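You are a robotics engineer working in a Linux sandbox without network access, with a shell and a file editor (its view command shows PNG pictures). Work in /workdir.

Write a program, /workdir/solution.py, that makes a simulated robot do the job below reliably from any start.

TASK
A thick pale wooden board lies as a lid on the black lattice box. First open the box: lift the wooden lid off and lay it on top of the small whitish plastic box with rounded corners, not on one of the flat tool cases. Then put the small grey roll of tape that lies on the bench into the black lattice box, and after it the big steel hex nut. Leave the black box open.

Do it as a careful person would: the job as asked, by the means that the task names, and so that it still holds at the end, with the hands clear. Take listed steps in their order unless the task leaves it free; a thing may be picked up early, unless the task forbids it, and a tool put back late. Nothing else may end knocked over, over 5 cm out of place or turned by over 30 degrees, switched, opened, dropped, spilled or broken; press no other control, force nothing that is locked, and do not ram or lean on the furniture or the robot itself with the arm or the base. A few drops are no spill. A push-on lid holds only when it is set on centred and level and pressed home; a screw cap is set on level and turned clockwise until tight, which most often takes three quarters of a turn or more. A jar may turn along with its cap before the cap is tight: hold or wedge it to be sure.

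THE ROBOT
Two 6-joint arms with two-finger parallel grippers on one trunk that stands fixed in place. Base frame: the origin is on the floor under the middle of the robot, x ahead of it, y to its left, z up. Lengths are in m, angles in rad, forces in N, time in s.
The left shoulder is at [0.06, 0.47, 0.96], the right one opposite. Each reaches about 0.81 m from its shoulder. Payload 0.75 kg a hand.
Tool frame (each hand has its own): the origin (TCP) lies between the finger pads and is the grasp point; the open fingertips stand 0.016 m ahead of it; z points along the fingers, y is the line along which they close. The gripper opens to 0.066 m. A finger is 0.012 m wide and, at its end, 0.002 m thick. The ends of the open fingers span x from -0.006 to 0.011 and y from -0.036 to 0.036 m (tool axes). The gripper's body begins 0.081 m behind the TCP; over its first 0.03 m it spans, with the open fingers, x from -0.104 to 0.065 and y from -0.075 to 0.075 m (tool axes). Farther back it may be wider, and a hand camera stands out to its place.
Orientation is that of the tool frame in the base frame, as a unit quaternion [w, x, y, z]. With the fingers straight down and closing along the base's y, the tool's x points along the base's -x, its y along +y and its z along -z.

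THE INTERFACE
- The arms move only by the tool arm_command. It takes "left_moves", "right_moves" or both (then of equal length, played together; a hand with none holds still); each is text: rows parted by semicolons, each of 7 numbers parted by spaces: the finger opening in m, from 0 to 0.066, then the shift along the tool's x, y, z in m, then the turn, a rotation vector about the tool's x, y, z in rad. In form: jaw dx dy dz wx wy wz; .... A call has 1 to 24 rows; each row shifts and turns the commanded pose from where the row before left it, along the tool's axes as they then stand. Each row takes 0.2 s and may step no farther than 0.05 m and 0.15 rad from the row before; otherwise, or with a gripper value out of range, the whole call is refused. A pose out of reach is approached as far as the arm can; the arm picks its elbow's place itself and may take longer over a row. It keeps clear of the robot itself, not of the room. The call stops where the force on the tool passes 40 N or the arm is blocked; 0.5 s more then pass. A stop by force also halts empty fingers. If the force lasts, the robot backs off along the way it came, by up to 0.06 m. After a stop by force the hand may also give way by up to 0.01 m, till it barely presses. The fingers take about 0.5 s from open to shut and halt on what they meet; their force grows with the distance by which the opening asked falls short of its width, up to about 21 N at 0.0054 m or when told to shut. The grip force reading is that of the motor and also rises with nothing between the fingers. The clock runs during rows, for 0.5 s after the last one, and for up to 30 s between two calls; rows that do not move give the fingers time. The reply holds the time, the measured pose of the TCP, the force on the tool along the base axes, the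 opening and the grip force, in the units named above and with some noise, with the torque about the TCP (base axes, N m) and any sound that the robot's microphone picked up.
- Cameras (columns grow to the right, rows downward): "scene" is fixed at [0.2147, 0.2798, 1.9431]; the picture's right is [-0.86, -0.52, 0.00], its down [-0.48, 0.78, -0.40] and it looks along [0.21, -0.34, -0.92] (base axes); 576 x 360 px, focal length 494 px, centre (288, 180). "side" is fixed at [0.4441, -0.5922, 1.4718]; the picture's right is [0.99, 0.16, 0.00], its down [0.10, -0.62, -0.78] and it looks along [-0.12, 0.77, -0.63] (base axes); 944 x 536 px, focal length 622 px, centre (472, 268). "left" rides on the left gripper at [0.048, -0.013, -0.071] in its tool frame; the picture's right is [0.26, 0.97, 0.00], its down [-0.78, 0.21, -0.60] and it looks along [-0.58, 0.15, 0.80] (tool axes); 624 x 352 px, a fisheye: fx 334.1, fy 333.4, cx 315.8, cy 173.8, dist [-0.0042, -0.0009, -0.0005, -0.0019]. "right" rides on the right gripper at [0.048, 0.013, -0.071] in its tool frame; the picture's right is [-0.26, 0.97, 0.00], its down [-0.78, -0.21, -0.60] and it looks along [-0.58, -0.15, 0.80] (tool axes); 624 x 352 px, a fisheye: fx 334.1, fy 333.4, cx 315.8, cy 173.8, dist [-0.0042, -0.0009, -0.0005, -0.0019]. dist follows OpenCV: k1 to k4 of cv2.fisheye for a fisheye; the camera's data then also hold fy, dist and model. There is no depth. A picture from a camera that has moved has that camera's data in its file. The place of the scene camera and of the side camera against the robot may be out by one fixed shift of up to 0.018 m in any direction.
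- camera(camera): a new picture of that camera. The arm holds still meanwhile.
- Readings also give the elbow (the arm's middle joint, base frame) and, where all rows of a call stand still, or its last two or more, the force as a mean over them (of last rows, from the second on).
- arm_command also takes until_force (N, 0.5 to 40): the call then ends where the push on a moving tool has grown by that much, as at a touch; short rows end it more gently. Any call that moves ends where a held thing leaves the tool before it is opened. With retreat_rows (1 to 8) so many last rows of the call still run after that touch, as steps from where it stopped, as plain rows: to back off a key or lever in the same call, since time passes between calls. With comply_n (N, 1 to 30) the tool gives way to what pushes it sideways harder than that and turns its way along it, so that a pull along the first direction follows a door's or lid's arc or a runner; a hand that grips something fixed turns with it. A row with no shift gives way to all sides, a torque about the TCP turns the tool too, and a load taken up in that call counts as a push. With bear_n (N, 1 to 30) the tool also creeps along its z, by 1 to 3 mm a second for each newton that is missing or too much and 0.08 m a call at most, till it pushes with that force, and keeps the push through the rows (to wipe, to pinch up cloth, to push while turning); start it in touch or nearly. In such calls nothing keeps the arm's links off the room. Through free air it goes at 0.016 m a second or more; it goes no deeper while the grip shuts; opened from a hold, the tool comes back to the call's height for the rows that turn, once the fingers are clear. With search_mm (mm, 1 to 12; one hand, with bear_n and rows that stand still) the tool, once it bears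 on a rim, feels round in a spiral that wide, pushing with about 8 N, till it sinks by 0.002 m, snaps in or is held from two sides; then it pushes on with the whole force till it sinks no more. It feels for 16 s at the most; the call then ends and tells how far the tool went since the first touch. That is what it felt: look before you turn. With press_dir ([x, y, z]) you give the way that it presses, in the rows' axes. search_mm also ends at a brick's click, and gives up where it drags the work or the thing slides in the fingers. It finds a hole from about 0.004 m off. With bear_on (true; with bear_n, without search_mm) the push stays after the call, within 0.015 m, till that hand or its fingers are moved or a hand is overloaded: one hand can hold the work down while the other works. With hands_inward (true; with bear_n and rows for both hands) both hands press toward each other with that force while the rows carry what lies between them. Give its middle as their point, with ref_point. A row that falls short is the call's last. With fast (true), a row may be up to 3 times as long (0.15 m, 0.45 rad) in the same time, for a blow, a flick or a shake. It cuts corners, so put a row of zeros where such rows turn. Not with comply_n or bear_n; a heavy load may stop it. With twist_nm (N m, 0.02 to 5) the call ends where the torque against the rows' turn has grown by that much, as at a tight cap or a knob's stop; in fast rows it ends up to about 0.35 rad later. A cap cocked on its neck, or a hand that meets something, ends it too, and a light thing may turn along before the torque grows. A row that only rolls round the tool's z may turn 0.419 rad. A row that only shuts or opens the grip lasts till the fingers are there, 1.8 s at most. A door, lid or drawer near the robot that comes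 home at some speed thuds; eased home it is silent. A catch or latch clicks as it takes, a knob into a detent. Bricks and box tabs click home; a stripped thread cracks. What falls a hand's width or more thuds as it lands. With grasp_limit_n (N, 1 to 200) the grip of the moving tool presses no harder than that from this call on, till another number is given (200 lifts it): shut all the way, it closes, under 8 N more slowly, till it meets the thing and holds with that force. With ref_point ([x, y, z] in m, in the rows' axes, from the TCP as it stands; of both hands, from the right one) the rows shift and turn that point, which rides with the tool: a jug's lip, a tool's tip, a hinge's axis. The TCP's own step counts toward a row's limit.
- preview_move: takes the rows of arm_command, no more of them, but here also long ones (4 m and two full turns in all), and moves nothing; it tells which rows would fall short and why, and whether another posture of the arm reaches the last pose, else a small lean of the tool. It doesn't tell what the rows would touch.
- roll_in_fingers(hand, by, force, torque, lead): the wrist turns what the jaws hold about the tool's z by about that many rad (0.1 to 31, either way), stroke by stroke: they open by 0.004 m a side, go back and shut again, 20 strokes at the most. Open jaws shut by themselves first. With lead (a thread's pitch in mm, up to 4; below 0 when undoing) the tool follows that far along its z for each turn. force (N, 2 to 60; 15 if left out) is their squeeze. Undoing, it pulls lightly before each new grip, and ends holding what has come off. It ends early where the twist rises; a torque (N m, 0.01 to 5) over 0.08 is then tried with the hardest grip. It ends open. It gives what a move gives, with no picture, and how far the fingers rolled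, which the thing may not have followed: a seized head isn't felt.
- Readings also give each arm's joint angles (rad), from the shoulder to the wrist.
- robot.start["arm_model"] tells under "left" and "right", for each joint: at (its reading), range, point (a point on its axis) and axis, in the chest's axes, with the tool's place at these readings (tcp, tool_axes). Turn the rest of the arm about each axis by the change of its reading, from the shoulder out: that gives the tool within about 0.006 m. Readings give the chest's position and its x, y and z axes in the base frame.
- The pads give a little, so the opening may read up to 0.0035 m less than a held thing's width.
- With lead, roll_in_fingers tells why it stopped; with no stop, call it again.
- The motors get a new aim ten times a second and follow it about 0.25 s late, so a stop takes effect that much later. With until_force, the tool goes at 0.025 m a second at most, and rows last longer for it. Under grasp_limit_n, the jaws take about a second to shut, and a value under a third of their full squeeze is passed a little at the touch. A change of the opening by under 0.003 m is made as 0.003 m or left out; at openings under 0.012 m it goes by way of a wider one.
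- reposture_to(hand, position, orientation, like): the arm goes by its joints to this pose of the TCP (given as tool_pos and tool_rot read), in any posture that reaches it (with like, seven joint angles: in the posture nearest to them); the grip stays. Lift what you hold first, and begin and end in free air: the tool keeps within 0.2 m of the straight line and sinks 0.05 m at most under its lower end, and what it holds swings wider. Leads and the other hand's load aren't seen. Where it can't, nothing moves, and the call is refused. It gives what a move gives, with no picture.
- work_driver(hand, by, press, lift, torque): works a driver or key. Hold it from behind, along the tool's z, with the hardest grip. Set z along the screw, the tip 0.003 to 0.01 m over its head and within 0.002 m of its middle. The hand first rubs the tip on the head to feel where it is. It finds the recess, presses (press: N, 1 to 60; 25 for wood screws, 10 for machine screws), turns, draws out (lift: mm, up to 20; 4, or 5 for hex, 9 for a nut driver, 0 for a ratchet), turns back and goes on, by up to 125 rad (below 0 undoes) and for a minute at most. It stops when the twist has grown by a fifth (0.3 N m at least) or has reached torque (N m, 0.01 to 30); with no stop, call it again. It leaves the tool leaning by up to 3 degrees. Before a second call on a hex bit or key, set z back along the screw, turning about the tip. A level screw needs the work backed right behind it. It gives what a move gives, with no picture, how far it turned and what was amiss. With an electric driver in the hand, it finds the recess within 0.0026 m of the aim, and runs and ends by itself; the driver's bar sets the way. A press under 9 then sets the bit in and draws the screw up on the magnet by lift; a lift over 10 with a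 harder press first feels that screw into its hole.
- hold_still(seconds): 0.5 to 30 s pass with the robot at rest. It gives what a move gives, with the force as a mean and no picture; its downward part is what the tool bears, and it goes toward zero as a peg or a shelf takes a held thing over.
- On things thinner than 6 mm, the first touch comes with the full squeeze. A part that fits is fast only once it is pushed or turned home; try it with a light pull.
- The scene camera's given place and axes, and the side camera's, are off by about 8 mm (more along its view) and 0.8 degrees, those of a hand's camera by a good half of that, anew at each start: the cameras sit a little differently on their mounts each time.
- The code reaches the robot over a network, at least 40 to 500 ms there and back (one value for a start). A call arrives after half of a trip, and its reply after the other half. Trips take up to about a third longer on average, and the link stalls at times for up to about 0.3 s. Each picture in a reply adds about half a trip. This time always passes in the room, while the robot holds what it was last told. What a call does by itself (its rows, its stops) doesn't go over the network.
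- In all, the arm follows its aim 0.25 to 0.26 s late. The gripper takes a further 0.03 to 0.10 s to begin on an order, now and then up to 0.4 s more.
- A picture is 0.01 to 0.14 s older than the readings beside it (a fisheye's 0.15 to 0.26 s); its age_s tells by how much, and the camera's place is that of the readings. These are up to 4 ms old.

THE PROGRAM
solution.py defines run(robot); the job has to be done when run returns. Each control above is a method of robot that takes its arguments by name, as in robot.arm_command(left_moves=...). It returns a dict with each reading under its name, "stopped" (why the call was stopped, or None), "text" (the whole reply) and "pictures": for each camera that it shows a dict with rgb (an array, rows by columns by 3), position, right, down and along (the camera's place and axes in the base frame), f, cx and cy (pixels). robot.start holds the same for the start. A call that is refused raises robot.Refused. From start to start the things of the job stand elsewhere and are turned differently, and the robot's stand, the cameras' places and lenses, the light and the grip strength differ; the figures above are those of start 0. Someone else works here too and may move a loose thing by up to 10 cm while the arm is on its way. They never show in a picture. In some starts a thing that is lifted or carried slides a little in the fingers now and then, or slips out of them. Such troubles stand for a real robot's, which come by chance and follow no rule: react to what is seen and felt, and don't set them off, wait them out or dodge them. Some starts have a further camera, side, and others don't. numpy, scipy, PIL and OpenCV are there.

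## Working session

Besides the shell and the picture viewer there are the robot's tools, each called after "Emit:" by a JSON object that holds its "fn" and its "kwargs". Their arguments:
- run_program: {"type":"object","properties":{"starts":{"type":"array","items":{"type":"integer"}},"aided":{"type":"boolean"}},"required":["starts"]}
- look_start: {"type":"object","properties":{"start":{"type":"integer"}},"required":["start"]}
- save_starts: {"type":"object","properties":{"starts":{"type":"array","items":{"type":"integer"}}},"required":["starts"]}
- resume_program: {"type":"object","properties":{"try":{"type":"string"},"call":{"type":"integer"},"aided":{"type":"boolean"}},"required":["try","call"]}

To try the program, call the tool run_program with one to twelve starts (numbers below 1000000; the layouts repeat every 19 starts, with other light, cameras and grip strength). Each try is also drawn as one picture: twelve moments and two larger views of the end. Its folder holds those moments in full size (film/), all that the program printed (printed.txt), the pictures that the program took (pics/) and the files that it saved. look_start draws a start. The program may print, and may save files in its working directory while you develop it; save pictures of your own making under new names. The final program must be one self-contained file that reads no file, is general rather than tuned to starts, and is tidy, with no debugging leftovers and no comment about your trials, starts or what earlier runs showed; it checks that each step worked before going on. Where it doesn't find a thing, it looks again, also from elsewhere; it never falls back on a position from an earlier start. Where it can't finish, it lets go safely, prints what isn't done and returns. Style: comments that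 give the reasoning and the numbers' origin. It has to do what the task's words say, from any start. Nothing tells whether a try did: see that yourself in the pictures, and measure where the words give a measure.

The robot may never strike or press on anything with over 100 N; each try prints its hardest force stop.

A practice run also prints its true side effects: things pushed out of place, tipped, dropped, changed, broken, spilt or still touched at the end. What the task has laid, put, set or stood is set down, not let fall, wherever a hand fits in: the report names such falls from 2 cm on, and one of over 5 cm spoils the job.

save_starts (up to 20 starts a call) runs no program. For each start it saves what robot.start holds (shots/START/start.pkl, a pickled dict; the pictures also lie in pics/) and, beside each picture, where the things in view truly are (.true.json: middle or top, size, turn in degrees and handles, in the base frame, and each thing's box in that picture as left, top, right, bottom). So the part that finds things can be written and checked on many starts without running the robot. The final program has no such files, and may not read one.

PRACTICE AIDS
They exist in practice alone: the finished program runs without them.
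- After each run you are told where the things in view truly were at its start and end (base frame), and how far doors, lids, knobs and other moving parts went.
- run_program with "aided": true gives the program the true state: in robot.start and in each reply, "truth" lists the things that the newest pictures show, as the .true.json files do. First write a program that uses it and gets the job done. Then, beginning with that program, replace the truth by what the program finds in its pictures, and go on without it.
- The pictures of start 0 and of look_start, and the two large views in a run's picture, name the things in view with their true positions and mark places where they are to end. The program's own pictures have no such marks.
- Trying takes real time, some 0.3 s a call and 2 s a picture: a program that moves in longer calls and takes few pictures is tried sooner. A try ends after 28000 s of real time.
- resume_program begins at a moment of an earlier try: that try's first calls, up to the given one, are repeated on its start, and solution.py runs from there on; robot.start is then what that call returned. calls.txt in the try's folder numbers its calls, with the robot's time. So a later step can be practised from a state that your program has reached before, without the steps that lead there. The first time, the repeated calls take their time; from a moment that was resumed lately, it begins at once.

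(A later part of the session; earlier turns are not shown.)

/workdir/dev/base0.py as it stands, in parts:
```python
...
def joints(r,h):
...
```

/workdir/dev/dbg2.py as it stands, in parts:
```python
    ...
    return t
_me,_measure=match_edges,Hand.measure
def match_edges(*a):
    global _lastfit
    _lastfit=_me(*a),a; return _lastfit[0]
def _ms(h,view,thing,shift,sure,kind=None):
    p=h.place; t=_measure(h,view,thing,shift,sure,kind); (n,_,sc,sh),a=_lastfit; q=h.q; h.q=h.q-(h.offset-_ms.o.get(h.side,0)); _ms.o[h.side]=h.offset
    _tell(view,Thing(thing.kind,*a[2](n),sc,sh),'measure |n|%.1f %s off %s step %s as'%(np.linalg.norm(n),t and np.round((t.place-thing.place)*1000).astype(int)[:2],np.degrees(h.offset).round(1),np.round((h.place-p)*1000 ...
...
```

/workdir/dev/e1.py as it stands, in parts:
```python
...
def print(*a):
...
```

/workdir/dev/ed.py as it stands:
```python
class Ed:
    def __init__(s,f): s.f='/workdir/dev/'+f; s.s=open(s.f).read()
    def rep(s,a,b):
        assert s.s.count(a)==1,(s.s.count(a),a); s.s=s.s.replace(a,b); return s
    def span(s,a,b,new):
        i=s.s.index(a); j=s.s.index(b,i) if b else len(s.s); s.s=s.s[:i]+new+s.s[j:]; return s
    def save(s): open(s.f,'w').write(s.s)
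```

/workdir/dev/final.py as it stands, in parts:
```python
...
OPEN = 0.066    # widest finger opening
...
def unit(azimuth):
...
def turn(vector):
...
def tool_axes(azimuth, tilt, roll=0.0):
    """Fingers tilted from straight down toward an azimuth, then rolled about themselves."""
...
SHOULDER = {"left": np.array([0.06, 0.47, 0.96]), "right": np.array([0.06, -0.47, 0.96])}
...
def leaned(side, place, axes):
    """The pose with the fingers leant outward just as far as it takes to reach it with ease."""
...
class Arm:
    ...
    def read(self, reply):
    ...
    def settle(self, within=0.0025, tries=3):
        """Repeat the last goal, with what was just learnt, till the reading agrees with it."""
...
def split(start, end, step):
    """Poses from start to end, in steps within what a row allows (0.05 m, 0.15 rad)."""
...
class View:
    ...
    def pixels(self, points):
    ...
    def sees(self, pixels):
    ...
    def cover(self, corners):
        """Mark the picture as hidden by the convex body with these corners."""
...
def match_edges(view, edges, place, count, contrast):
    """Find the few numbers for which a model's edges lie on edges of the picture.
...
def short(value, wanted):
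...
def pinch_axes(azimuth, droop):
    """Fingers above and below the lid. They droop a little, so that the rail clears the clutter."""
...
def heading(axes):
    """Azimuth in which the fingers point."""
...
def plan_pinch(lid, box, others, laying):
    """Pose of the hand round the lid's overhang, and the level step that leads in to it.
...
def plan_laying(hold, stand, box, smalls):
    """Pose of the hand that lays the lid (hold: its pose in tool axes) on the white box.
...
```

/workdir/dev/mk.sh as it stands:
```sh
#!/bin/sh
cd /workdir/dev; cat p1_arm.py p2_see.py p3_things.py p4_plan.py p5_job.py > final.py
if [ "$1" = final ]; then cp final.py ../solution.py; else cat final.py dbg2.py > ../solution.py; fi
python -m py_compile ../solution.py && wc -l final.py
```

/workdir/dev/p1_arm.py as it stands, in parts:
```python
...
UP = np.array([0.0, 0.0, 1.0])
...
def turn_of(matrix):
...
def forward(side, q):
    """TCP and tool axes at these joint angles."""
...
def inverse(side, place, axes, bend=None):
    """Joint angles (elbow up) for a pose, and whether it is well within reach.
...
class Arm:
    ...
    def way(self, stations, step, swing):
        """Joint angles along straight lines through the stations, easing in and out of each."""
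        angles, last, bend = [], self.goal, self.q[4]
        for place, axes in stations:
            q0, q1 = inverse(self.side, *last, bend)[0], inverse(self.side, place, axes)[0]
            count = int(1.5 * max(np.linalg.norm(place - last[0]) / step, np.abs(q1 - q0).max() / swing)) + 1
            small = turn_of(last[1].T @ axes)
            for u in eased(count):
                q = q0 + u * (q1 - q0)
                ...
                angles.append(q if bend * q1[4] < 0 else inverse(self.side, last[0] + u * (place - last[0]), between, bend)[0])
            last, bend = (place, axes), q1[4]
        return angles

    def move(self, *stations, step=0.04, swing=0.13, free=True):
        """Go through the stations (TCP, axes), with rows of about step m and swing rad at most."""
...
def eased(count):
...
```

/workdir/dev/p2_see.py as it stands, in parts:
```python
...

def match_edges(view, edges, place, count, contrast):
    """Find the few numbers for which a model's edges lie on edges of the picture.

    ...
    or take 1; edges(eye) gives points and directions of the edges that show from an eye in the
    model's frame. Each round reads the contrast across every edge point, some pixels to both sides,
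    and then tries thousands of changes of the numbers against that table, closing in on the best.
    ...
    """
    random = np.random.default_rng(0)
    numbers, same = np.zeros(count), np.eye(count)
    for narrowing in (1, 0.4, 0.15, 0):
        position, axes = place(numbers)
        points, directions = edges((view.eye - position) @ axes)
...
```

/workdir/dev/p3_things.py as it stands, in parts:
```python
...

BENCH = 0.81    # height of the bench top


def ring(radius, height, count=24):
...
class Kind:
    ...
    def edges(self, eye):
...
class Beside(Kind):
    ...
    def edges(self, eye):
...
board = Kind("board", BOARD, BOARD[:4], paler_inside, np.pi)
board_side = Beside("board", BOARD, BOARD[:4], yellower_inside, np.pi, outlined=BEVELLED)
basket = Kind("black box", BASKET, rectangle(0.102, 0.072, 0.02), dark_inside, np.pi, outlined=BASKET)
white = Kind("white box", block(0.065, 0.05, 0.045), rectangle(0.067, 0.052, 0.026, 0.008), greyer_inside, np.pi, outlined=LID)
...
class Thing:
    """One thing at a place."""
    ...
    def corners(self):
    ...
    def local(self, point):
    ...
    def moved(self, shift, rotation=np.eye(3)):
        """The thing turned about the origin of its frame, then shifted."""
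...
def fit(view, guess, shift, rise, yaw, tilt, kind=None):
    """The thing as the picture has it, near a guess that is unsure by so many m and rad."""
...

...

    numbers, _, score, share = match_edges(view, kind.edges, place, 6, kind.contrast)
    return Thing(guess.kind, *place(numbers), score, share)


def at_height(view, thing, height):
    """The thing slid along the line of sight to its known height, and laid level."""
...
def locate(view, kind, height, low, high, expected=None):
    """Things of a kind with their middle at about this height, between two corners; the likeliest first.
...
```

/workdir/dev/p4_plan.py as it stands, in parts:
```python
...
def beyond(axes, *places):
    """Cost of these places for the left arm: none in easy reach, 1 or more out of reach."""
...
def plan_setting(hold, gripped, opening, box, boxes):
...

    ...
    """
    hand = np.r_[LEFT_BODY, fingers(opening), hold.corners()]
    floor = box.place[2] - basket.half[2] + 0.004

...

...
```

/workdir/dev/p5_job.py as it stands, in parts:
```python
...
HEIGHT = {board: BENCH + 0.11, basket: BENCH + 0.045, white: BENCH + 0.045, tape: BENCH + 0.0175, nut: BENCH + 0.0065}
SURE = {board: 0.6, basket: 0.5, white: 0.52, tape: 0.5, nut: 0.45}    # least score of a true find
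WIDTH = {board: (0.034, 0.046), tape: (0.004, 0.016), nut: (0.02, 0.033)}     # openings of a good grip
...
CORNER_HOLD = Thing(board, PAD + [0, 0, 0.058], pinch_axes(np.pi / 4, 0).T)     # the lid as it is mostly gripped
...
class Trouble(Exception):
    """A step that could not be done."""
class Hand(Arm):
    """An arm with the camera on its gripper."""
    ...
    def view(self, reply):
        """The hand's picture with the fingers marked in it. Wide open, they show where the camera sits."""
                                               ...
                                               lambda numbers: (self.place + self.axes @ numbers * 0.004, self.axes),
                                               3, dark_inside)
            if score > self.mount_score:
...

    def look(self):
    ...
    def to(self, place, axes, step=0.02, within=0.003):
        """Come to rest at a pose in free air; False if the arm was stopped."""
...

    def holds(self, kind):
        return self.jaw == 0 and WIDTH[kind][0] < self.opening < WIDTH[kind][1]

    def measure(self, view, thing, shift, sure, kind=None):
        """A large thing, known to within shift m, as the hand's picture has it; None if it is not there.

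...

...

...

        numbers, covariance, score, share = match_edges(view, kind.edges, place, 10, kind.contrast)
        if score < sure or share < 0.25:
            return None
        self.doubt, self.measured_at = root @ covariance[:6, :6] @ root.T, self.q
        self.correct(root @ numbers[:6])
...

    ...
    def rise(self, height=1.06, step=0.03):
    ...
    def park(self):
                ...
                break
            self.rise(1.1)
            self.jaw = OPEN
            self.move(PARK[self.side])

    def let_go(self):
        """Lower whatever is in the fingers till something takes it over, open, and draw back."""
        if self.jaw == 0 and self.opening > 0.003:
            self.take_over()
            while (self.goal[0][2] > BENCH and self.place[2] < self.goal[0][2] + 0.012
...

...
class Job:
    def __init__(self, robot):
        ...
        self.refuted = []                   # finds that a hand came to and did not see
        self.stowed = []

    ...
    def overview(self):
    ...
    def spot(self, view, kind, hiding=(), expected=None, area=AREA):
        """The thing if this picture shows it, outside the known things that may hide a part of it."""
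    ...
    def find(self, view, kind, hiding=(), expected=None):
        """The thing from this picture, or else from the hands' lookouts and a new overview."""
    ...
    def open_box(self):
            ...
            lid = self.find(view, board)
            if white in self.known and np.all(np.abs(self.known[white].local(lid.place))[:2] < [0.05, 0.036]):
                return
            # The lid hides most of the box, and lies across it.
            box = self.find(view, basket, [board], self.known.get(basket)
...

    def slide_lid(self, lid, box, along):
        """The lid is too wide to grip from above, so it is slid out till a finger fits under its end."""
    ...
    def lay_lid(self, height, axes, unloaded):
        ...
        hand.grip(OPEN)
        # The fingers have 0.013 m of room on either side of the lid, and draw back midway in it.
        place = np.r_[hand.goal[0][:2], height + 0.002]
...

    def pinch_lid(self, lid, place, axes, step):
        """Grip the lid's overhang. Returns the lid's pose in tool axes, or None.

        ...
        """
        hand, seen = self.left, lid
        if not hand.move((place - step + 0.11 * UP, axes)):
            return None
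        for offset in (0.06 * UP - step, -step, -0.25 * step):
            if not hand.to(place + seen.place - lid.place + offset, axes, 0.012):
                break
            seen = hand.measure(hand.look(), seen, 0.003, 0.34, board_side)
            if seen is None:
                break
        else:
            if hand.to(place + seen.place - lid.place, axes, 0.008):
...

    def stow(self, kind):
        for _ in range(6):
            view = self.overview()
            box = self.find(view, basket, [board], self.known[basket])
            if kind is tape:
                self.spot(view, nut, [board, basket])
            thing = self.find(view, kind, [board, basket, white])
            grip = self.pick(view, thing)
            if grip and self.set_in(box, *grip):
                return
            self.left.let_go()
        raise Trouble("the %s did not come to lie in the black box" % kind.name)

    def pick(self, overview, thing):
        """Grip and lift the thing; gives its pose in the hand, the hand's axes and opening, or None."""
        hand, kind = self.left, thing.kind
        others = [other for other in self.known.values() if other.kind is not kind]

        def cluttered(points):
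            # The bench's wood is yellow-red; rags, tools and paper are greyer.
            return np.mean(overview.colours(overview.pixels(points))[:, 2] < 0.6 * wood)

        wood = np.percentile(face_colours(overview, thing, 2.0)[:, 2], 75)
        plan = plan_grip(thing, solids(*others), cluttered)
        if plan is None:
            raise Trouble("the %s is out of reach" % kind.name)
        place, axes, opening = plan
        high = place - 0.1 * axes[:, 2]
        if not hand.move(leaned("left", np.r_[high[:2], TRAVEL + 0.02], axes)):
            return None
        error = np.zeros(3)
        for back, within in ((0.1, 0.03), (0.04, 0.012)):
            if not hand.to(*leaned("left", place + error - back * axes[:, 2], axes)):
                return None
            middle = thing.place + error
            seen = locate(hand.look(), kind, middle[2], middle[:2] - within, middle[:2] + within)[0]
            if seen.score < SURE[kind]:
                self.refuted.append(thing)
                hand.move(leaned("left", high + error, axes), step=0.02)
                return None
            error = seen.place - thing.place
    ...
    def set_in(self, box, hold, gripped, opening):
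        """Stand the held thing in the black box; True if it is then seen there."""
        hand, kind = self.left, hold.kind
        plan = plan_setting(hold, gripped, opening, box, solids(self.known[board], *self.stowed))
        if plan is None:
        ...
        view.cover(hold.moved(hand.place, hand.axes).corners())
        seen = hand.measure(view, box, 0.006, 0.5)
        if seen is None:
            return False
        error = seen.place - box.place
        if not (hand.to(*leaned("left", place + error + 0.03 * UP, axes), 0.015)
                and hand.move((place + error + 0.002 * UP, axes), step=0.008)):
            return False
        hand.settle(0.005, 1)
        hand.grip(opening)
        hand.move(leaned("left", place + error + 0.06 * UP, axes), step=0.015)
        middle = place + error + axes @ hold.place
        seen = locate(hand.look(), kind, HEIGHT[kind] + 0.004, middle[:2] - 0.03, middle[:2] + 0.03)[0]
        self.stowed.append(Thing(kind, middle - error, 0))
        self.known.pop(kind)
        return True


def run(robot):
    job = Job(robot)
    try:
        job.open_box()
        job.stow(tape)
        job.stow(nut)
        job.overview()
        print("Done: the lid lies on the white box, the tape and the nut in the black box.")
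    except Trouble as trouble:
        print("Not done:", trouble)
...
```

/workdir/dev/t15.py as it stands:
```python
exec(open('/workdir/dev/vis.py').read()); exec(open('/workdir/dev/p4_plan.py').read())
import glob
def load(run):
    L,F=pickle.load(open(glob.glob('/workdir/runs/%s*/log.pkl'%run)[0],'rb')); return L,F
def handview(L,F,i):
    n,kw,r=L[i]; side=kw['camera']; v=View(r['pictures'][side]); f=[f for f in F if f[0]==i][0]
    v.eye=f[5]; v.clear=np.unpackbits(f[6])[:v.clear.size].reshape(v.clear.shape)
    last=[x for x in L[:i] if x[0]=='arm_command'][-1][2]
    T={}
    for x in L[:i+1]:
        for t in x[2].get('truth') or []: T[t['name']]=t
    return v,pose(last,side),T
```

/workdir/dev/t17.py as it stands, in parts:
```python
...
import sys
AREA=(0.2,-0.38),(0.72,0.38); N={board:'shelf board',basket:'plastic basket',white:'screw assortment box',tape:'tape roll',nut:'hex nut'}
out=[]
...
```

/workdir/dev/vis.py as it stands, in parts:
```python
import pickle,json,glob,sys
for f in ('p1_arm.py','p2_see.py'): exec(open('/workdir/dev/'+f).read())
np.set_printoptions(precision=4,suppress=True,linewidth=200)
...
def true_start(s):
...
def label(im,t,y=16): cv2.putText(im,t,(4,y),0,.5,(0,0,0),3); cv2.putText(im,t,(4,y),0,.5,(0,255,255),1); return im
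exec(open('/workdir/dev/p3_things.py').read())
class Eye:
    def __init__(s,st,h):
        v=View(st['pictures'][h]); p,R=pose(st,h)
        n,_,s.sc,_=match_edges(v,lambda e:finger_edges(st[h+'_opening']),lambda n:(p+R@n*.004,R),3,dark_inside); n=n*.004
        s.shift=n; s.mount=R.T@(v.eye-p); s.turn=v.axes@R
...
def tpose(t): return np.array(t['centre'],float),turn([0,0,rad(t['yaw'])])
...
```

```bash
cd /workdir/dev; cat > t20.py <<'EOF'
# true hand error per picture: fit the true board with a wide search on the hand's turn
exec(open('/workdir/dev/t15.py').read()); exec(open('/workdir/dev/p5_job.py').read())
class R: pass
def mkhand(L):
    r=R(); r.start=L[0][2]; return Hand(r,'left')
def state(L,i):
    last=[x for x in L[:i] if x[0]=='arm_command'][-1][2]; T={}
    for x in L[:i+1]:
        for t in x[2].get('truth') or []: T[t['name']]=t
    return last,T
if __name__=='__main__':
  for run in sys.argv[1:]:
    L,F=load(run); h=mkhand(L); print(run); ims=[]
    for i,(n,kw,r) in enumerate(L):
        if n!='camera' or kw['camera']!='left' or kw['tag'] not in('slide_lid','pinch_lid'): continue
        last,T=state(L,i); h.read(last); v=h.view(r); lid=Thing(board,*tpose(T['shelf board'])); k=board if kw['tag']=='slide_lid' else board_side
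        best=None
        for a in(-.12,-.06,0,.06,.12):
            def place(n):
                B=turn(n[3:]*.035+[0,0,a]); return h.place+B.T@(lid.place-h.place-n[:3]*.005),B.T@lid.axes
            n_,c,sc,sh=match_edges(v,k.edges,place,6,k.contrast)
            if best is None or sc>best[0]: best=sc,sh,n_[:3]*5,np.degrees(n_[3:]*.035+[0,0,a]),place(n_)
        print('  ',i,kw['tag'],'score %.2f share %.2f'%best[:2],'shift',best[2].round(0),'turn',best[3].round(1),'q',h.q.round(2))
        if len(ims)>5: break
        ims.append(0)
EOF
python t20.py 027_start15 027_start0 027_start10 027_start16; grep -h measure ../runs/027_start{0,10,16}/log.txt | cut -c1-170
```

```text
027_start15
   7 slide_lid score 0.84 share 0.79 shift [ 4. -3. -2.] turn [ 1.3 -1.7 -1.1] q [-0.59  0.41  1.    0.02  1.63 -0.01]
   25 pinch_lid score 0.45 share 0.40 shift [6. 1. 1.] turn [ 1.3 -0.4 -7.2] q [-0.34 -0.    2.63  0.55 -1.03  1.29]
   27 pinch_lid score 0.58 share 0.66 shift [ -8. -13.   1.] turn [ 0.2 -0.  -3.6] q [-0.35  0.26  2.68  0.5  -1.3   1.44]
   36 pinch_lid score 0.65 share 0.32 shift [-8. -9.  2.] turn [ 1.8 -0.2 -3.3] q [-0.35 -0.02  2.67  0.57 -1.06  1.27]
   45 pinch_lid score 0.46 share 0.52 shift [-2. -1. -2.] turn [ 0.1  0.  -5. ] q [-0.36 -0.02  2.67  0.55 -1.05  1.28]
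   54 pinch_lid score 0.68 share 0.32 shift [-6. -7.  2.] turn [ 1.5 -0.1 -3.7] q [-0.37 -0.02  2.67  0.55 -1.05  1.28]
   63 pinch_lid score 0.65 share 0.34 shift [-8. -9.  3.] turn [ 1.8 -0.1 -3.5] q [-0.34 -0.02  2.67  0.6  -1.07  1.26]
027_start0
   7 slide_lid score 0.80 share 0.81 shift [ 1.  0. -1.] turn [-0.3  1.4 -1.7] q [-0.63  0.3   1.16  0.02  1.62 -0.  ]
   24 pinch_lid score 0.65 share 0.32 shift [ 3. -3.  2.] turn [4.1 0.2 1.7] q [-0.89 -0.08  2.73 -0.25 -1.    1.68]
   27 pinch_lid score 0.57 share 0.66 shift [ 6.  1. -2.] turn [ 2.1 -0.2  0.6] q [-0.88  0.22  2.76 -0.2  -1.34  1.57]
   30 pinch_lid score 0.52 share 0.63 shift [ 7.  1. -3.] turn [2.2 0.  0.8] q [-0.81  0.3   2.56 -0.14 -1.2   1.57]
027_start10
   7 slide_lid score 0.87 share 0.79 shift [ 5. -1. -4.] turn [ 2.9 -2.2  0.8] q [-0.68  0.39  1.02 -0.    1.44 -0.02]
   20 pinch_lid score 0.50 share 0.46 shift [-1. -4.  2.] turn [ 2.9  1.5 -4.5] q [ 0.    0.27  2.18  1.15 -1.17  0.95]
   22 pinch_lid score 0.45 share 0.64 shift [ 2.  1. -6.] turn [ 1.   0.9 -3.7] q [ 0.02  0.45  2.2   1.08 -1.26  1.13]
   24 pinch_lid score 0.44 share 0.66 shift [-4. -5. -5.] turn [ 0.8  0.6 -3.2] q [-0.1   0.49  2.1   0.98 -1.17  1.11]
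027_start16
   6 slide_lid score 0.86 share 0.86 shift [ 3.  1. -3.] turn [0.1 1.5 2.6] q [-0.61  0.11  1.4   0.    1.54 -0.02]
   18 pinch_lid score 0.72 share 0.31 shift [ 7. -1. -3.] turn [-0.4  2.5 -0.1] q [-1.41 -0.09  2.69 -1.15 -1.22  2.09]
   20 pinch_lid score 0.78 share 0.39 shift [ 8.  6. -5.] turn [-1.5  0.7 -0.8] q [-1.42  0.21  2.75 -1.06 -1.39  1.77]
   22 pinch_lid score 0.67 share 0.39 shift [ 8. -0. -5.] turn [-1.4  0.7  0.1] q [-1.23  0.26  2.65 -0.9  -1.32  1.8 ]
      measure |n|1.1 [ 7 -8] off [ 0.4  0.1  0.  -1.2  0.7  1.1] step [-2  1 -1] as board [524 133 923] yaw 92 tilt 1 score 0.80 share 0.81 true err [4 3 3] yaw 2
      measure |n|1.2 [-1  1] off [ 0.3  0.8 -1.  -0.8  1.3  2. ] step [ 2 -6 -1] as board [436 141 921] yaw 90 tilt 1 score 0.60 share 0.38 true err [-3  6  1] yaw 2
      measure |n|1.2 [1 0] off [ 0.1  0.2 -0.8 -1.1  1.4  2.5] step [-1  1  3] as board [439 135 916] yaw 89 tilt 0 score 0.56 share 0.66 true err [ 0  0 -4] yaw 1
      measure |n|0.8 [0 0] off [ 0.1  0.3 -0.8 -1.3  1.5  2.5] step [ 1  1 -1] as board [437 135 921] yaw 88 tilt 0 score 0.51 share 0.63 true err [-2  0  1] yaw -0
      measure |n|0.7 [-1 -1] off [ 0.5  0.1 -0.7 -1.4  2.1  2.5] step [0 4 1] as black box [513 126 854] yaw 0 tilt 1 score 0.72 share 0.36 true err [-5 -4 -1] yaw 0
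      measure |n|0.7 [ 3 -1] off [ 0.5  0.  -0.6 -1.6  1.8  2.3] step [ 0 -1  0] as black box [516 131 855] yaw 1 tilt 0 score 0.81 share 0.28 true err [-2  1  0] yaw 1
      measure |n|2.0 [-3 15] off [-1.7  0.4  0.   4.2 -0.1 -1.5] step [ 0 -1 -4] as board [542  97 923] yaw 177 tilt 4 score 0.87 share 0.78 true err [-11  -7   3] yaw -1
      measure |n|1.4 [0 1] off [-2.5  0.  -0.3  4.5  1.  -1.2] step [ 0 -5  2] as board [542 188 920] yaw -0 tilt 1 score 0.59 share 0.45 true err [-5  4  0] yaw -0
      measure |n|0.4 [0 0] off [-2.5 -0.2 -0.3  4.6  1.  -1.3] step [0 0 1] as board [542 184 919] yaw -1 tilt 0 score 0.65 share 0.51 true err [-5  0 -1] yaw -1
      measure |n|0.5 [ 0 -1] off [-2.4 -0.1 -0.2  4.6  0.9 -1.2] step [ 0  1 -1] as board [542 182 921] yaw -1 tilt 0 score 0.71 share 0.54 true err [-5 -2  1] yaw -1
      measure |n|0.5 [-1  0] off [-2.   0.1 -0.3  4.7  0.8 -1.4] step [ 3  2 -2] as black box [543 103 857] yaw 87 tilt 0 score 0.78 share 0.34 true err [-10  -2   2] yaw
      measure |n|1.1 [ 3 -4] off [-1.5 -0.4  0.1  4.5  0.7 -1.4] step [3 5 3] as black box [548  97 852] yaw 87 tilt 0 score 0.81 share 0.32 true err [-5 -8 -3] yaw -1
      measure |n|1.6 [-13  -5] off [ 0.9  0.5  0.1 -0.9  0.2 -2. ] step [ 2  3 -4] as board [468 175 926] yaw 87 tilt 1 score 0.85 share 0.86 true err [-2 -5  6] yaw -3
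      measure |n|1.9 [-2  1] off [ 1.4  1.4 -1.8 -0.5  1.9 -1.3] step [  2 -11  -1] as board [388 196 922] yaw 91 tilt 1 score 0.72 share 0.31 true err [-2 12  2] yaw 2
      measure |n|1.3 [1 0] off [ 1.2  0.5 -1.5 -0.7  1.7 -1.3] step [-1  1  4] as board [391 183 914] yaw 90 tilt 1 score 0.78 share 0.39 true err [ 1 -1 -6] yaw 1
      measure |n|0.7 [0 0] off [ 1.2  0.6 -1.3 -0.6  1.7 -1.2] step [-1  0 -1] as board [391 184 921] yaw 91 tilt 0 score 0.67 share 0.43 true err [1 0 1] yaw 2
      measure |n|0.8 None off [ 1.2  0.6 -1.3 -0.6  1.7 -1.2] step [0 0 0] as black box [471 186 857] yaw -0 tilt 1 score 0.78 share 0.24 true err [4 6 2] yaw -0
```

```bash
cd /workdir/dev; cat > t21.py <<'EOF'
exec(open('/workdir/dev/t15.py').read())
for run in sys.argv[1:]:
    L,F=load(run); print(run); first=0
    for i,(n,kw,r) in enumerate(L):
        if n=='arm_command' and kw['tag']=='pinch_lid' and first<5:
            first+=1; print(i,len(kw['left_moves'].split(';')),np.round(r['left_joint angles'],2),[ (k[:40],r[k]) for k in r if 'reach' in k or 'joints allow' in k])
EOF
python t21.py 027_start15 027_start0 027_start10 027_start16 | cut -c1-260
```

```text
027_start15
16 24 [ 0.06 -0.31  0.    2.3  -0.49  0.13 -0.65] [("left joints allow a turn about the tool'", [2.443, -3.84])]
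17 14 [ 0.09 -0.3   0.    2.33 -0.64  0.03 -0.58] [('left hand out of reach, approached as fa', "row 2 (row 2: the arm can't take that pose from this posture; short by 0.017 m and 0.087 rad)"), ("left joints allow a turn about the tool'", [4.189, -4.712])]
22 24 [ 0.05 -0.3   0.    2.29 -0.41  0.13 -0.73] [("left joints allow a turn about the tool'", [2.443, -3.84])]
23 15 [ 0.35 -0.19  0.    2.57 -0.67 -0.82 -1.11] [("left joints allow a turn about the tool'", [1.92, -4.189])]
24 8 [ 0.34 -0.    0.    2.63 -0.55 -1.03 -1.29] [("left joints allow a turn about the tool'", [1.745, -4.363])]
027_start0
15 24 [ 0.4  -0.38  0.    2.37  0.1   0.16 -1.1 ] [("left joints allow a turn about the tool'", [2.094, -4.189])]
16 13 [ 0.47 -0.38  0.    2.42 -0.08  0.03 -0.99] [('left hand out of reach, approached as fa', "row 2 (row 2: the arm can't take that pose from this posture; short by 0.018 m and 0.105 rad)"), ("left joints allow a turn about the tool'", [3.316, -4.887])]
21 24 [ 0.42 -0.36  0.    2.35  0.24  0.16 -1.22] [("left joints allow a turn about the tool'", [1.92, -4.363])]
22 13 [ 0.88 -0.29  0.    2.66  0.29 -0.74 -1.77] [("left joints allow a turn about the tool'", [1.222, -4.712])]
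23 9 [ 0.89 -0.09  0.    2.73  0.25 -1.   -1.68] [("left joints allow a turn about the tool'", [1.396, -4.712])]
027_start10
17 24 [-0.18 -0.11  0.    1.98 -0.61  0.04 -0.58] [("left joints allow a turn about the tool'", [2.967, -4.363])]
18 18 [ 0.01  0.13  0.    2.13 -1.23 -1.12 -0.76] [("left joints allow a turn about the tool'", [2.269, -3.665])]
19 9 [-0.    0.27  0.    2.18 -1.15 -1.16 -0.95] [("left joints allow a turn about the tool'", [2.094, -4.014])]
21 9 [-0.02  0.45  0.    2.2  -1.07 -1.26 -1.14] [("left joints allow a turn about the tool'", [1.92, -4.189])]
23 7 [ 0.1   0.49  0.    2.1  -0.98 -1.17 -1.11] [("left joints allow a turn about the tool'", [1.92, -4.014])]
027_start16
15 24 [ 0.8  -0.36  0.    2.32  0.76 -0.09 -1.5 ] [("left joints allow a turn about the tool'", [1.571, -4.712])]
16 15 [ 1.44 -0.28  0.    2.63  1.23 -1.13 -2.33] [("left joints allow a turn about the tool'", [0.698, -5.411])]
17 9 [ 1.41 -0.09  0.    2.69  1.15 -1.22 -2.09] [("left joints allow a turn about the tool'", [0.873, -5.061])]
19 9 [ 1.42  0.21  0.    2.74  1.06 -1.39 -1.77] [("left joints allow a turn about the tool'", [0.873, -4.014])]
21 7 [ 1.23  0.26  0.    2.65  0.9  -1.32 -1.8 ] [("left joints allow a turn about the tool'", [1.222, -4.712])]
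```

```bash
cd /workdir/dev; cat > e5.py <<'EOF'
from ed import Ed
a=Ed('p1_arm.py')
a.span('''            small = turn_of(last[1].T @ axes)
''','''            last, bend = (place, axes), q1[4]''','''            by_joints, small = q0 + np.outer(eased(count), q1 - q0), turn_of(last[1].T @ axes)
            if bend * q1[4] < 0:
                # Where the wrist bends over to its other side, the whole arm goes by its joints. The two
                # rolls wait while it is near straight, as the robot could not tell them apart there.
                rolled = np.cumsum(np.diff(eased(count), prepend=0) * (1e-3 + (np.abs(by_joints[:, 4]) > 0.35)))
                by_joints[:, 3::2] = (q0 + np.outer(rolled / rolled[-1], q1 - q0))[:, 3::2]
                angles += list(by_joints)
            else:
                for u, q in zip(eased(count), by_joints):
                    # In a wide turn the hand turns as the joints would, which keeps the wrist in its ranges.
                    between = last[1] @ turn(u * small) if np.abs(q1 - q0)[3:].max() < 1.0 else forward(self.side, q)[1]
                    angles.append(inverse(self.side, last[0] + u * (place - last[0]), between, bend)[0])
''')
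a.save()

s=Ed('p2_see.py')
s.rep("def match_edges(view, edges, place, count, contrast):","def match_edges(view, edges, place, numbers, contrast):")
s.rep('''    model's frame. Each round''','''    model's frame. The search sets out from the given numbers.
    Each round''')
s.rep('''    random = np.random.default_rng(0)
    numbers, same = np.zeros(count), np.eye(count)
''','''    random, count = np.random.default_rng(0), len(numbers)
    same = np.eye(count)
''')
s.save()
Ed('p3_things.py').rep("place, 6, kind.contrast","place, np.zeros(6), kind.contrast").save()
Ed('vis.py').rep("R),3,dark_inside","R),np.zeros(3),dark_inside").save()
Ed('t20.py').rep("place,6,k","place,np.zeros(6),k").save()

j=Ed('p5_job.py')
j.rep("3, dark_inside)","np.zeros(3), dark_inside)")
j.span('''        numbers, covariance, score, share = match_edges(view, kind.edges, place, 10''','''        self.doubt, self.measured_at''','''        # Clutter behind the thing can catch a single search, so several set out from different guesses.
        guesses = np.r_[np.zeros((1, 10)), 1.4 * np.random.default_rng(0).standard_normal((14, 10))]
        numbers, covariance, score, share = max((match_edges(view, kind.edges, place, guess, kind.contrast) for guess in guesses),
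                                                key=lambda m: (m[2] - 0.3) * m[3] - 0.002 * m[0] @ m[0])
        if score < sure or share < 0.15:
            self.doubt = self.doubt + 0.02**2 * np.eye(6)
            return None
''')
j.rep('''        for offset in (0.06 * UP - step, -step, -0.25 * step):''','''        for offset, unsure in ((0.06 * UP - step, 0.007), (-step, 0.004), (-0.25 * step, 0.003)):''')
j.rep("seen, 0.003, 0.34, board_side","seen, unsure, 0.36, board_side")
j.span('''        # The fingers have 0.013 m of room on either side of the lid, and''','    def pinch_lid','''        # The fingers have 0.013 m of room on either side of the lid. The shoulder's friction makes the
        # hand sink as it draws back, which would tip the lid, so what it sinks is made good step by step.
        place, raised = np.r_[hand.goal[0][:2], height + 0.002], 0
        for back in (0.002, 0.007, 0.014, 0.03, 0.075):
            hand.move((place - back * axes[:, 2] + raised * UP, axes), step=0.012, free=False)
            raised += short(hand.place[2], place[2] - back * axes[2, 2])

''')
j.save()
d=Ed('dbg2.py')
d.rep("    _lastfit=_me(*a),a; return _lastfit[0]","    m=_me(*a); _lastfit.append((m,a)); return m")
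d.rep("p=h.place; t=_measure(h,view,thing,shift,sure,kind); (n,_,sc,sh),a=_lastfit;","p=h.place; _lastfit.clear(); t=_measure(h,view,thing,shift,sure,kind); (n,_,sc,sh),a=max(_lastfit,key=lambda x:(x[0][2]-.3)*x[0][3]-.002*x[0][0]@x[0][0]);")
d.rep("    global _lastfit\n","")
d.rep("_me,_measure=match_edges,Hand.measure","_me,_measure,_lastfit=match_edges,Hand.measure,[]")
d.save()
EOF
python e5.py; cat > t22.py <<'EOF'
# replay the measures of a run with the present code; lid guess = truth + given error
import sys; runs=sys.argv[1:]; __name__='x'; exec(open('/workdir/dev/t20.py').read())
import time
_me=match_edges; got=[]
def match_edges(*a):
    m=_me(*a); got.append(m); return m
for run in runs:
  L,F=load(run); print(run)
  for e in ([-.016,.021,0],[.015,-.02,0],[.02,.015,0]):
    h=mkhand(L); e=np.array(e); k=0; o=''
    for i,(n,kw,r) in enumerate(L):
        if n!='camera' or kw['camera']!='left' or kw['tag'] not in('slide_lid','pinch_lid') or k>3: continue
        last,T=state(L,i); h.read(last); v=h.view(r); lid=Thing(board,*tpose(T['shelf board'])); got.clear(); t0=time.time()
        g=lid.moved(e); s=h.measure(v,g,(.014,.007,.004,.003)[k],(.55,.36,.36,.36)[k],board if k==0 else board_side); k+=1
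        m=max(got,key=lambda m:(m[2]-.3)*m[3]-.002*m[0]@m[0])
        if s: e=s.place-lid.place
        o+=' | %d sc %.2f/%.2f (first %.2f) n %.1f rel %s'%(i,m[2],m[3],got[0][2],np.linalg.norm(m[0]),s and np.round(1e3*(s.place-h.place)@h.axes).astype(int))
    print(o[3:],'%.1fs'%(time.time()-t0))
EOF
python t22.py 027_start15 027_start0 > o1.txt & python t22.py 027_start10 027_start16 > o2.txt; wait; cat o1.txt o2.txt
```

```text
027_start15
7 sc 0.83/0.79 (first 0.83) n 1.5 rel [-100  -10  152] | 25 sc 0.43/0.50 (first 0.45) n 0.5 rel [  5 -47 154] | 27 sc 0.58/0.66 (first 0.57) n 0.8 rel [ 23  11 159] | 36 sc 0.67/0.30 (first 0.67) n 0.8 rel [ 28 -43 159] 2.6s
7 sc 0.83/0.79 (first 0.83) n 2.2 rel [-100  -10  151] | 25 sc 0.43/0.49 (first 0.46) n 0.5 rel [  3 -47 156] | 27 sc 0.58/0.66 (first 0.57) n 0.7 rel [ 22  11 160] | 36 sc 0.67/0.32 (first 0.67) n 0.9 rel [ 27 -43 160] 2.3s
7 sc 0.83/0.80 (first 0.83) n 1.8 rel [-100  -10  151] | 25 sc 0.43/0.50 (first 0.45) n 0.5 rel [  5 -47 153] | 27 sc 0.57/0.66 (first 0.57) n 0.8 rel [ 23  11 159] | 36 sc 0.67/0.30 (first 0.66) n 0.8 rel [ 27 -43 160] 2.0s
027_start0
7 sc 0.80/0.81 (first 0.80) n 1.9 rel [-106   -2  147] | 24 sc 0.65/0.39 (first 0.61) n 0.9 rel [ 10 -48 130] | 27 sc 0.57/0.66 (first 0.57) n 1.0 rel [  6   7 135] | 30 sc 0.52/0.63 (first 0.51) n 0.5 rel [ 3 10 75] 4.4s
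7 sc 0.81/0.81 (first 0.80) n 2.0 rel [-106   -3  146] | 24 sc 0.61/0.38 (first 0.60) n 1.3 rel [  8 -47 131] | 27 sc 0.58/0.67 (first 0.57) n 1.0 rel [  6   7 135] | 30 sc 0.53/0.63 (first 0.51) n 1.0 rel [ 2 10 75] 4.1s
7 sc 0.81/0.81 (first 0.80) n 2.0 rel [-106   -3  146] | 24 sc 0.65/0.39 (first 0.65) n 1.3 rel [ 10 -48 129] | 27 sc 0.59/0.65 (first 0.56) n 1.5 rel [  4   7 136] | 30 sc 0.52/0.64 (first 0.52) n 0.6 rel [ 3 10 75] 1.3s
027_start10
7 sc 0.87/0.78 (first 0.87) n 2.1 rel [-40  12 167] | 20 sc 0.60/0.44 (first 0.60) n 0.5 rel [  5 -47 120] | 22 sc 0.66/0.55 (first 0.66) n 1.5 rel [ -4  10 115] | 24 sc 0.71/0.54 (first 0.60) n 2.1 rel [ 0  8 74] 3.1s
7 sc 0.87/0.79 (first 0.87) n 2.5 rel [-40  12 167] | 20 sc 0.60/0.44 (first 0.60) n 1.3 rel [  5 -47 121] | 22 sc 0.66/0.54 (first 0.65) n 1.6 rel [ -4  10 115] | 24 sc 0.71/0.54 (first 0.60) n 2.1 rel [ 0  8 74] 4.4s
7 sc 0.87/0.78 (first 0.86) n 2.3 rel [-40  12 168] | 20 sc 0.60/0.44 (first 0.60) n 0.7 rel [  6 -47 120] | 22 sc 0.66/0.54 (first 0.65) n 1.7 rel [ -4  10 115] | 24 sc 0.71/0.54 (first 0.60) n 2.2 rel [ 0  8 74] 2.3s
027_start16
6 sc 0.86/0.87 (first 0.85) n 2.0 rel [-79  -8 156] | 18 sc 0.72/0.31 (first 0.71) n 0.7 rel [ 19 -46 114] | 20 sc 0.78/0.39 (first 0.78) n 1.1 rel [  6   8 118] | 22 sc 0.65/0.46 (first 0.66) n 1.2 rel [ 0 11 74] 3.1s
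6 sc 0.86/0.86 (first 0.85) n 2.0 rel [-78  -8 155] | 18 sc 0.71/0.31 (first 0.71) n 1.6 rel [ 19 -46 114] | 20 sc 0.78/0.39 (first 0.78) n 1.3 rel [  6   7 118] | 22 sc 0.67/0.43 (first 0.64) n 1.0 rel [ 2 11 73] 2.6s
6 sc 0.85/0.87 (first 0.86) n 2.1 rel [-79  -8 156] | 18 sc 0.72/0.31 (first 0.72) n 1.2 rel [ 20 -46 114] | 20 sc 0.77/0.39 (first 0.78) n 1.3 rel [  7   7 118] | 22 sc 0.67/0.43 (first 0.66) n 1.2 rel [ 2 11 73] 3.3s
```

```bash
cd /workdir/dev; cat > t23.py <<'EOF'
__name__='x'; exec(open('/workdir/dev/t20.py').read())
L,F=load('027_start15'); h=mkhand(L); last,T=state(L,25); h.read(last); v=h.view(L[25][2])
P=[]
for s in (0,1,3,4,6,10,15,16):
    T=true_start(s); g=lambda n,k,d=0: Thing(k,T[n]['centre'],rad(T[n]['yaw'])+d)
    lid,box,st,tp,nt=g('shelf board',board),g('plastic basket',basket),g('screw assortment box',white),g('tape roll',tape),g('hex nut',nut,np.pi/6)
    u=box.axes[:,0]*np.sign(box.axes[:,0]@(SHOULDER['left']-box.place)); lid=lid.moved(.078*u)
    P.append((lid,plan_pinch(lid,box,[st,tp,nt],heading(plan_laying(CORNER_HOLD,st,box,[tp,nt])[1]))))
for yaw,dr,up in((0,.1,.06),(.2,.28,.06),(.3,.28,.06),(.4,.28,.06),(.3,.28,.07),(.5,.28,.06),(.3,.1,0),(.15,.1,0),(0,.1,0)):
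    o=[];q=[]
    for lid,(p,A,stp) in P:
        p=p-stp+up*UP; A=pinch_axes(heading(A)+yaw,dr); t=lid.moved(-p).moved(0,h.axes@A.T).moved(h.place)
        pts=t.place+board_side.edges(t.local(v.eye))[0]@t.axes.T; o.append(v.sees(v.pixels(pts)).mean()); a,ok=inverse('left',p,A); q.append(a[4] if ok else 9)
    print(yaw,dr,up,np.round(o,2),np.round(q,1))
EOF
python t23.py
```

```text
0 0.1 0.06 [0.37 0.43 0.28 0.32 0.29 0.35 0.4  0.32] [-1.  -1.7 -1.  -1.1 -1.1 -1.1 -0.9 -1.2]
0.2 0.28 0.06 [0.66 0.54 0.52 0.41 0.49 0.52 0.66 0.42] [-0.7  9.  -0.6 -1.  -0.7 -0.7 -0.6 -1.2]
0.3 0.28 0.06 [0.68 0.59 0.55 0.44 0.54 0.56 0.69 0.54] [-0.8  9.  -0.7 -1.1 -0.6 -0.6 -0.7 -1.2]
0.4 0.28 0.06 [0.71 0.63 0.59 0.56 0.58 0.59 0.72 0.56] [-0.9  9.  -0.8 -1.2 -0.6 -0.6 -0.8 -1.3]
0.3 0.28 0.07 [0.66 0.57 0.46 0.4  0.47 0.49 0.66 0.51] [-0.8  9.  -0.6 -1.1 -0.6 -0.6 -0.7 -1.2]
0.5 0.28 0.06 [0.75 0.67 0.63 0.58 0.63 0.65 0.77 0.59] [-1.   9.  -0.9 -1.3 -0.6 -0.6 -0.9 -1.4]
0.3 0.1 0 [0.74 0.61 0.8  0.41 0.79 0.79 0.75 0.5 ] [-1.3  9.  -1.4 -1.3 -1.2 -1.2 -1.2 -1.4]
0.15 0.1 0 [0.69 0.55 0.74 0.41 0.74 0.74 0.7  0.39] [-1.3  9.  -1.4 -1.3 -1.2 -1.2 -1.2 -1.4]
0 0.1 0 [0.66 0.5  0.71 0.39 0.71 0.7  0.66 0.38] [-1.3 -1.7 -1.4 -1.3 -1.2 -1.2 -1.2 -1.4]
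```

```bash
cd /workdir/dev; cat > e6.py <<'EOF'
from ed import Ed
j=Ed('p5_job.py')
j.span('''        hand, seen = self.left, lid
        if not hand.move((place - step + 0.11''','''            seen = hand.measure(hand.look(), seen, unsure''','''        hand, seen = self.left, lid
        # The camera looks sideways of the fingers; for the first picture it is turned toward the lid.
        facing = min((pinch_axes(heading(axes) + aside, 0.28) for aside in (0.4, 0.3, 0.2, 0.1, 0)),
                     key=lambda tried: beyond(tried, place - step + 0.06 * UP, place - step + 0.11 * UP))
        if not hand.move((place - step + 0.11 * UP, facing)):
            return None
        for offset, turned, unsure in ((0.06 * UP - step, facing, 0.007), (-step, axes, 0.004), (-0.25 * step, axes, 0.003)):
            if not hand.to(place + seen.place - lid.place + offset, turned, 0.012):
                break
''')
j.rep('''            self.rise(1.1)
            self.jaw = OPEN
''','''            self.rise(1.1)
            self.jaw = 0 if self.loaded() else OPEN
''')
j.rep('''    def holds(self, kind):
        return self.jaw == 0 and WIDTH''','''    def loaded(self):
        return self.jaw == 0 and self.opening > 0.003

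    def holds(self, kind):
        return self.loaded() and WIDTH''')
j.rep("        if self.jaw == 0 and self.opening > 0.003:\n","        if self.loaded():\n")
j.span("            if white in self.known and np.all(","            # The lid hides most","""            if self.is_laid(view, lid):
                return
""")
j.rep('''    def slide_lid(self''','''    def is_laid(self, view, lid):
        """Whether the lid lies where the white box stood, and looks as large as it would up there."""
        if white not in self.known or np.any(np.abs(self.known[white].local(lid.place)[:2]) > white.half[:2]):
            return False
        laid, fallen = (fit(view, at_height(view, lid, height), 0.005, 0.008, 0.05, 0.01).score
                        for height in (HEIGHT[board], BENCH + board.half[2]))
        return laid > max(fallen, 0.6)

    def slide_lid(self''')
j.span("    def stow(self, kind):","    def pick(",'''    def stow(self, kind):
        """Put the tape or the nut into the black box. Each round begins with a new overview."""
        hand, grip = self.left, None
        for _ in range(8):
            view = self.overview()
            box = self.find(view, basket, [board], self.known[basket])
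            if not hand.holds(kind):
                hand.let_go()
                if kind is tape:
                    self.spot(view, nut, [board, basket])
                thing = self.spot(view, kind, [board, basket])
                if thing is None and self.look_into(box, kind):
                    return
                grip = self.pick(view, thing or self.find(self.overview(), kind, [board, basket]))
            if grip and self.set_in(box, *grip):
                return
        raise Trouble("the %s did not come to lie in the black box" % kind.name)

    def seen_inside(self, box, kind, middle, within):
        """Whether the left hand's picture shows the thing on the floor of the black box, near this place."""
        view = self.left.look()
        for other in self.stowed.values():
            view.cover(other.corners())
        thing = locate(view, kind, HEIGHT[kind] + FLOOR, middle[:2] - within, middle[:2] + within)[0]
        if thing.score < SURE[kind] or np.any(np.abs(box.local(thing.place)[:2]) > basket.half[:2]):
            return False
        self.stowed[kind] = at_height(view, thing, HEIGHT[kind] + FLOOR)
        self.known.pop(kind, None)
        return True

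    def look_into(self, box, kind):
        """Search the black box from both of its ends."""
        outward = box.place - SHOULDER["left"]
        azimuth = np.arctan2(outward[1], outward[0])
        for end in (0.04, -0.04):
            place = box.place + end * box.axes[:, 0] - 0.03 * unit(azimuth) + 0.13 * UP
            if self.left.move(leaned("left", place, tool_axes(azimuth, 0))) and self.seen_inside(box, kind, box.place, 0.08):
                return True
        return False

''')
j.rep("self.stowed = []","self.stowed = {}                    # what lies in the black box\n        self.doubted = None                 # where the black box stood when a hand failed to see it")
j.rep("*self.stowed))","*self.stowed.values()))")
j.span('''        seen = hand.measure(view, box, 0.006, 0.5)''','''def run(''','''        seen = hand.measure(view, box, 0.006, 0.5)
        # The load may hide too much of the box. Then two overviews that agree will do instead.
        if seen is None and not (self.doubted and np.linalg.norm(self.doubted.place - box.place) < 0.005):
            self.doubted = box
            return False
        seen = seen or box
        place = place + seen.place - box.place
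        if not (hand.to(*leaned("left", place + 0.03 * UP, axes), 0.015) and hand.holds(kind)
                and hand.move((place + 0.002 * UP, axes), step=0.008)):
            return False
        hand.settle(0.005, 1)
        hand.grip(opening)
        hand.move(leaned("left", place + 0.06 * UP, axes), step=0.015)
        return self.seen_inside(seen, kind, place + axes @ hold.place, 0.03)

    def finish(self):
        view = self.overview()
        if not self.is_laid(view, self.find(view, board)):
            raise Trouble("the lid no longer lies on the white box")


''')
j.rep('''        job.overview()
        print("Done''','''        job.finish()
        print("Done''')
j.rep("except Trouble as trouble","except (Trouble, robot.Refused) as trouble")
j.save()
Ed('p4_plan.py').rep("basket.half[2] + 0.004","basket.half[2] + FLOOR").save()
Ed('p3_things.py').rep("BENCH = 0.81    # height of the bench top\n","BENCH = 0.81    # height of the bench top\nFLOOR = 0.004   # thickness of the black box's floor\n").save()
EOF
python e6.py; ./mk.sh
```

```text
1314 final.py
```

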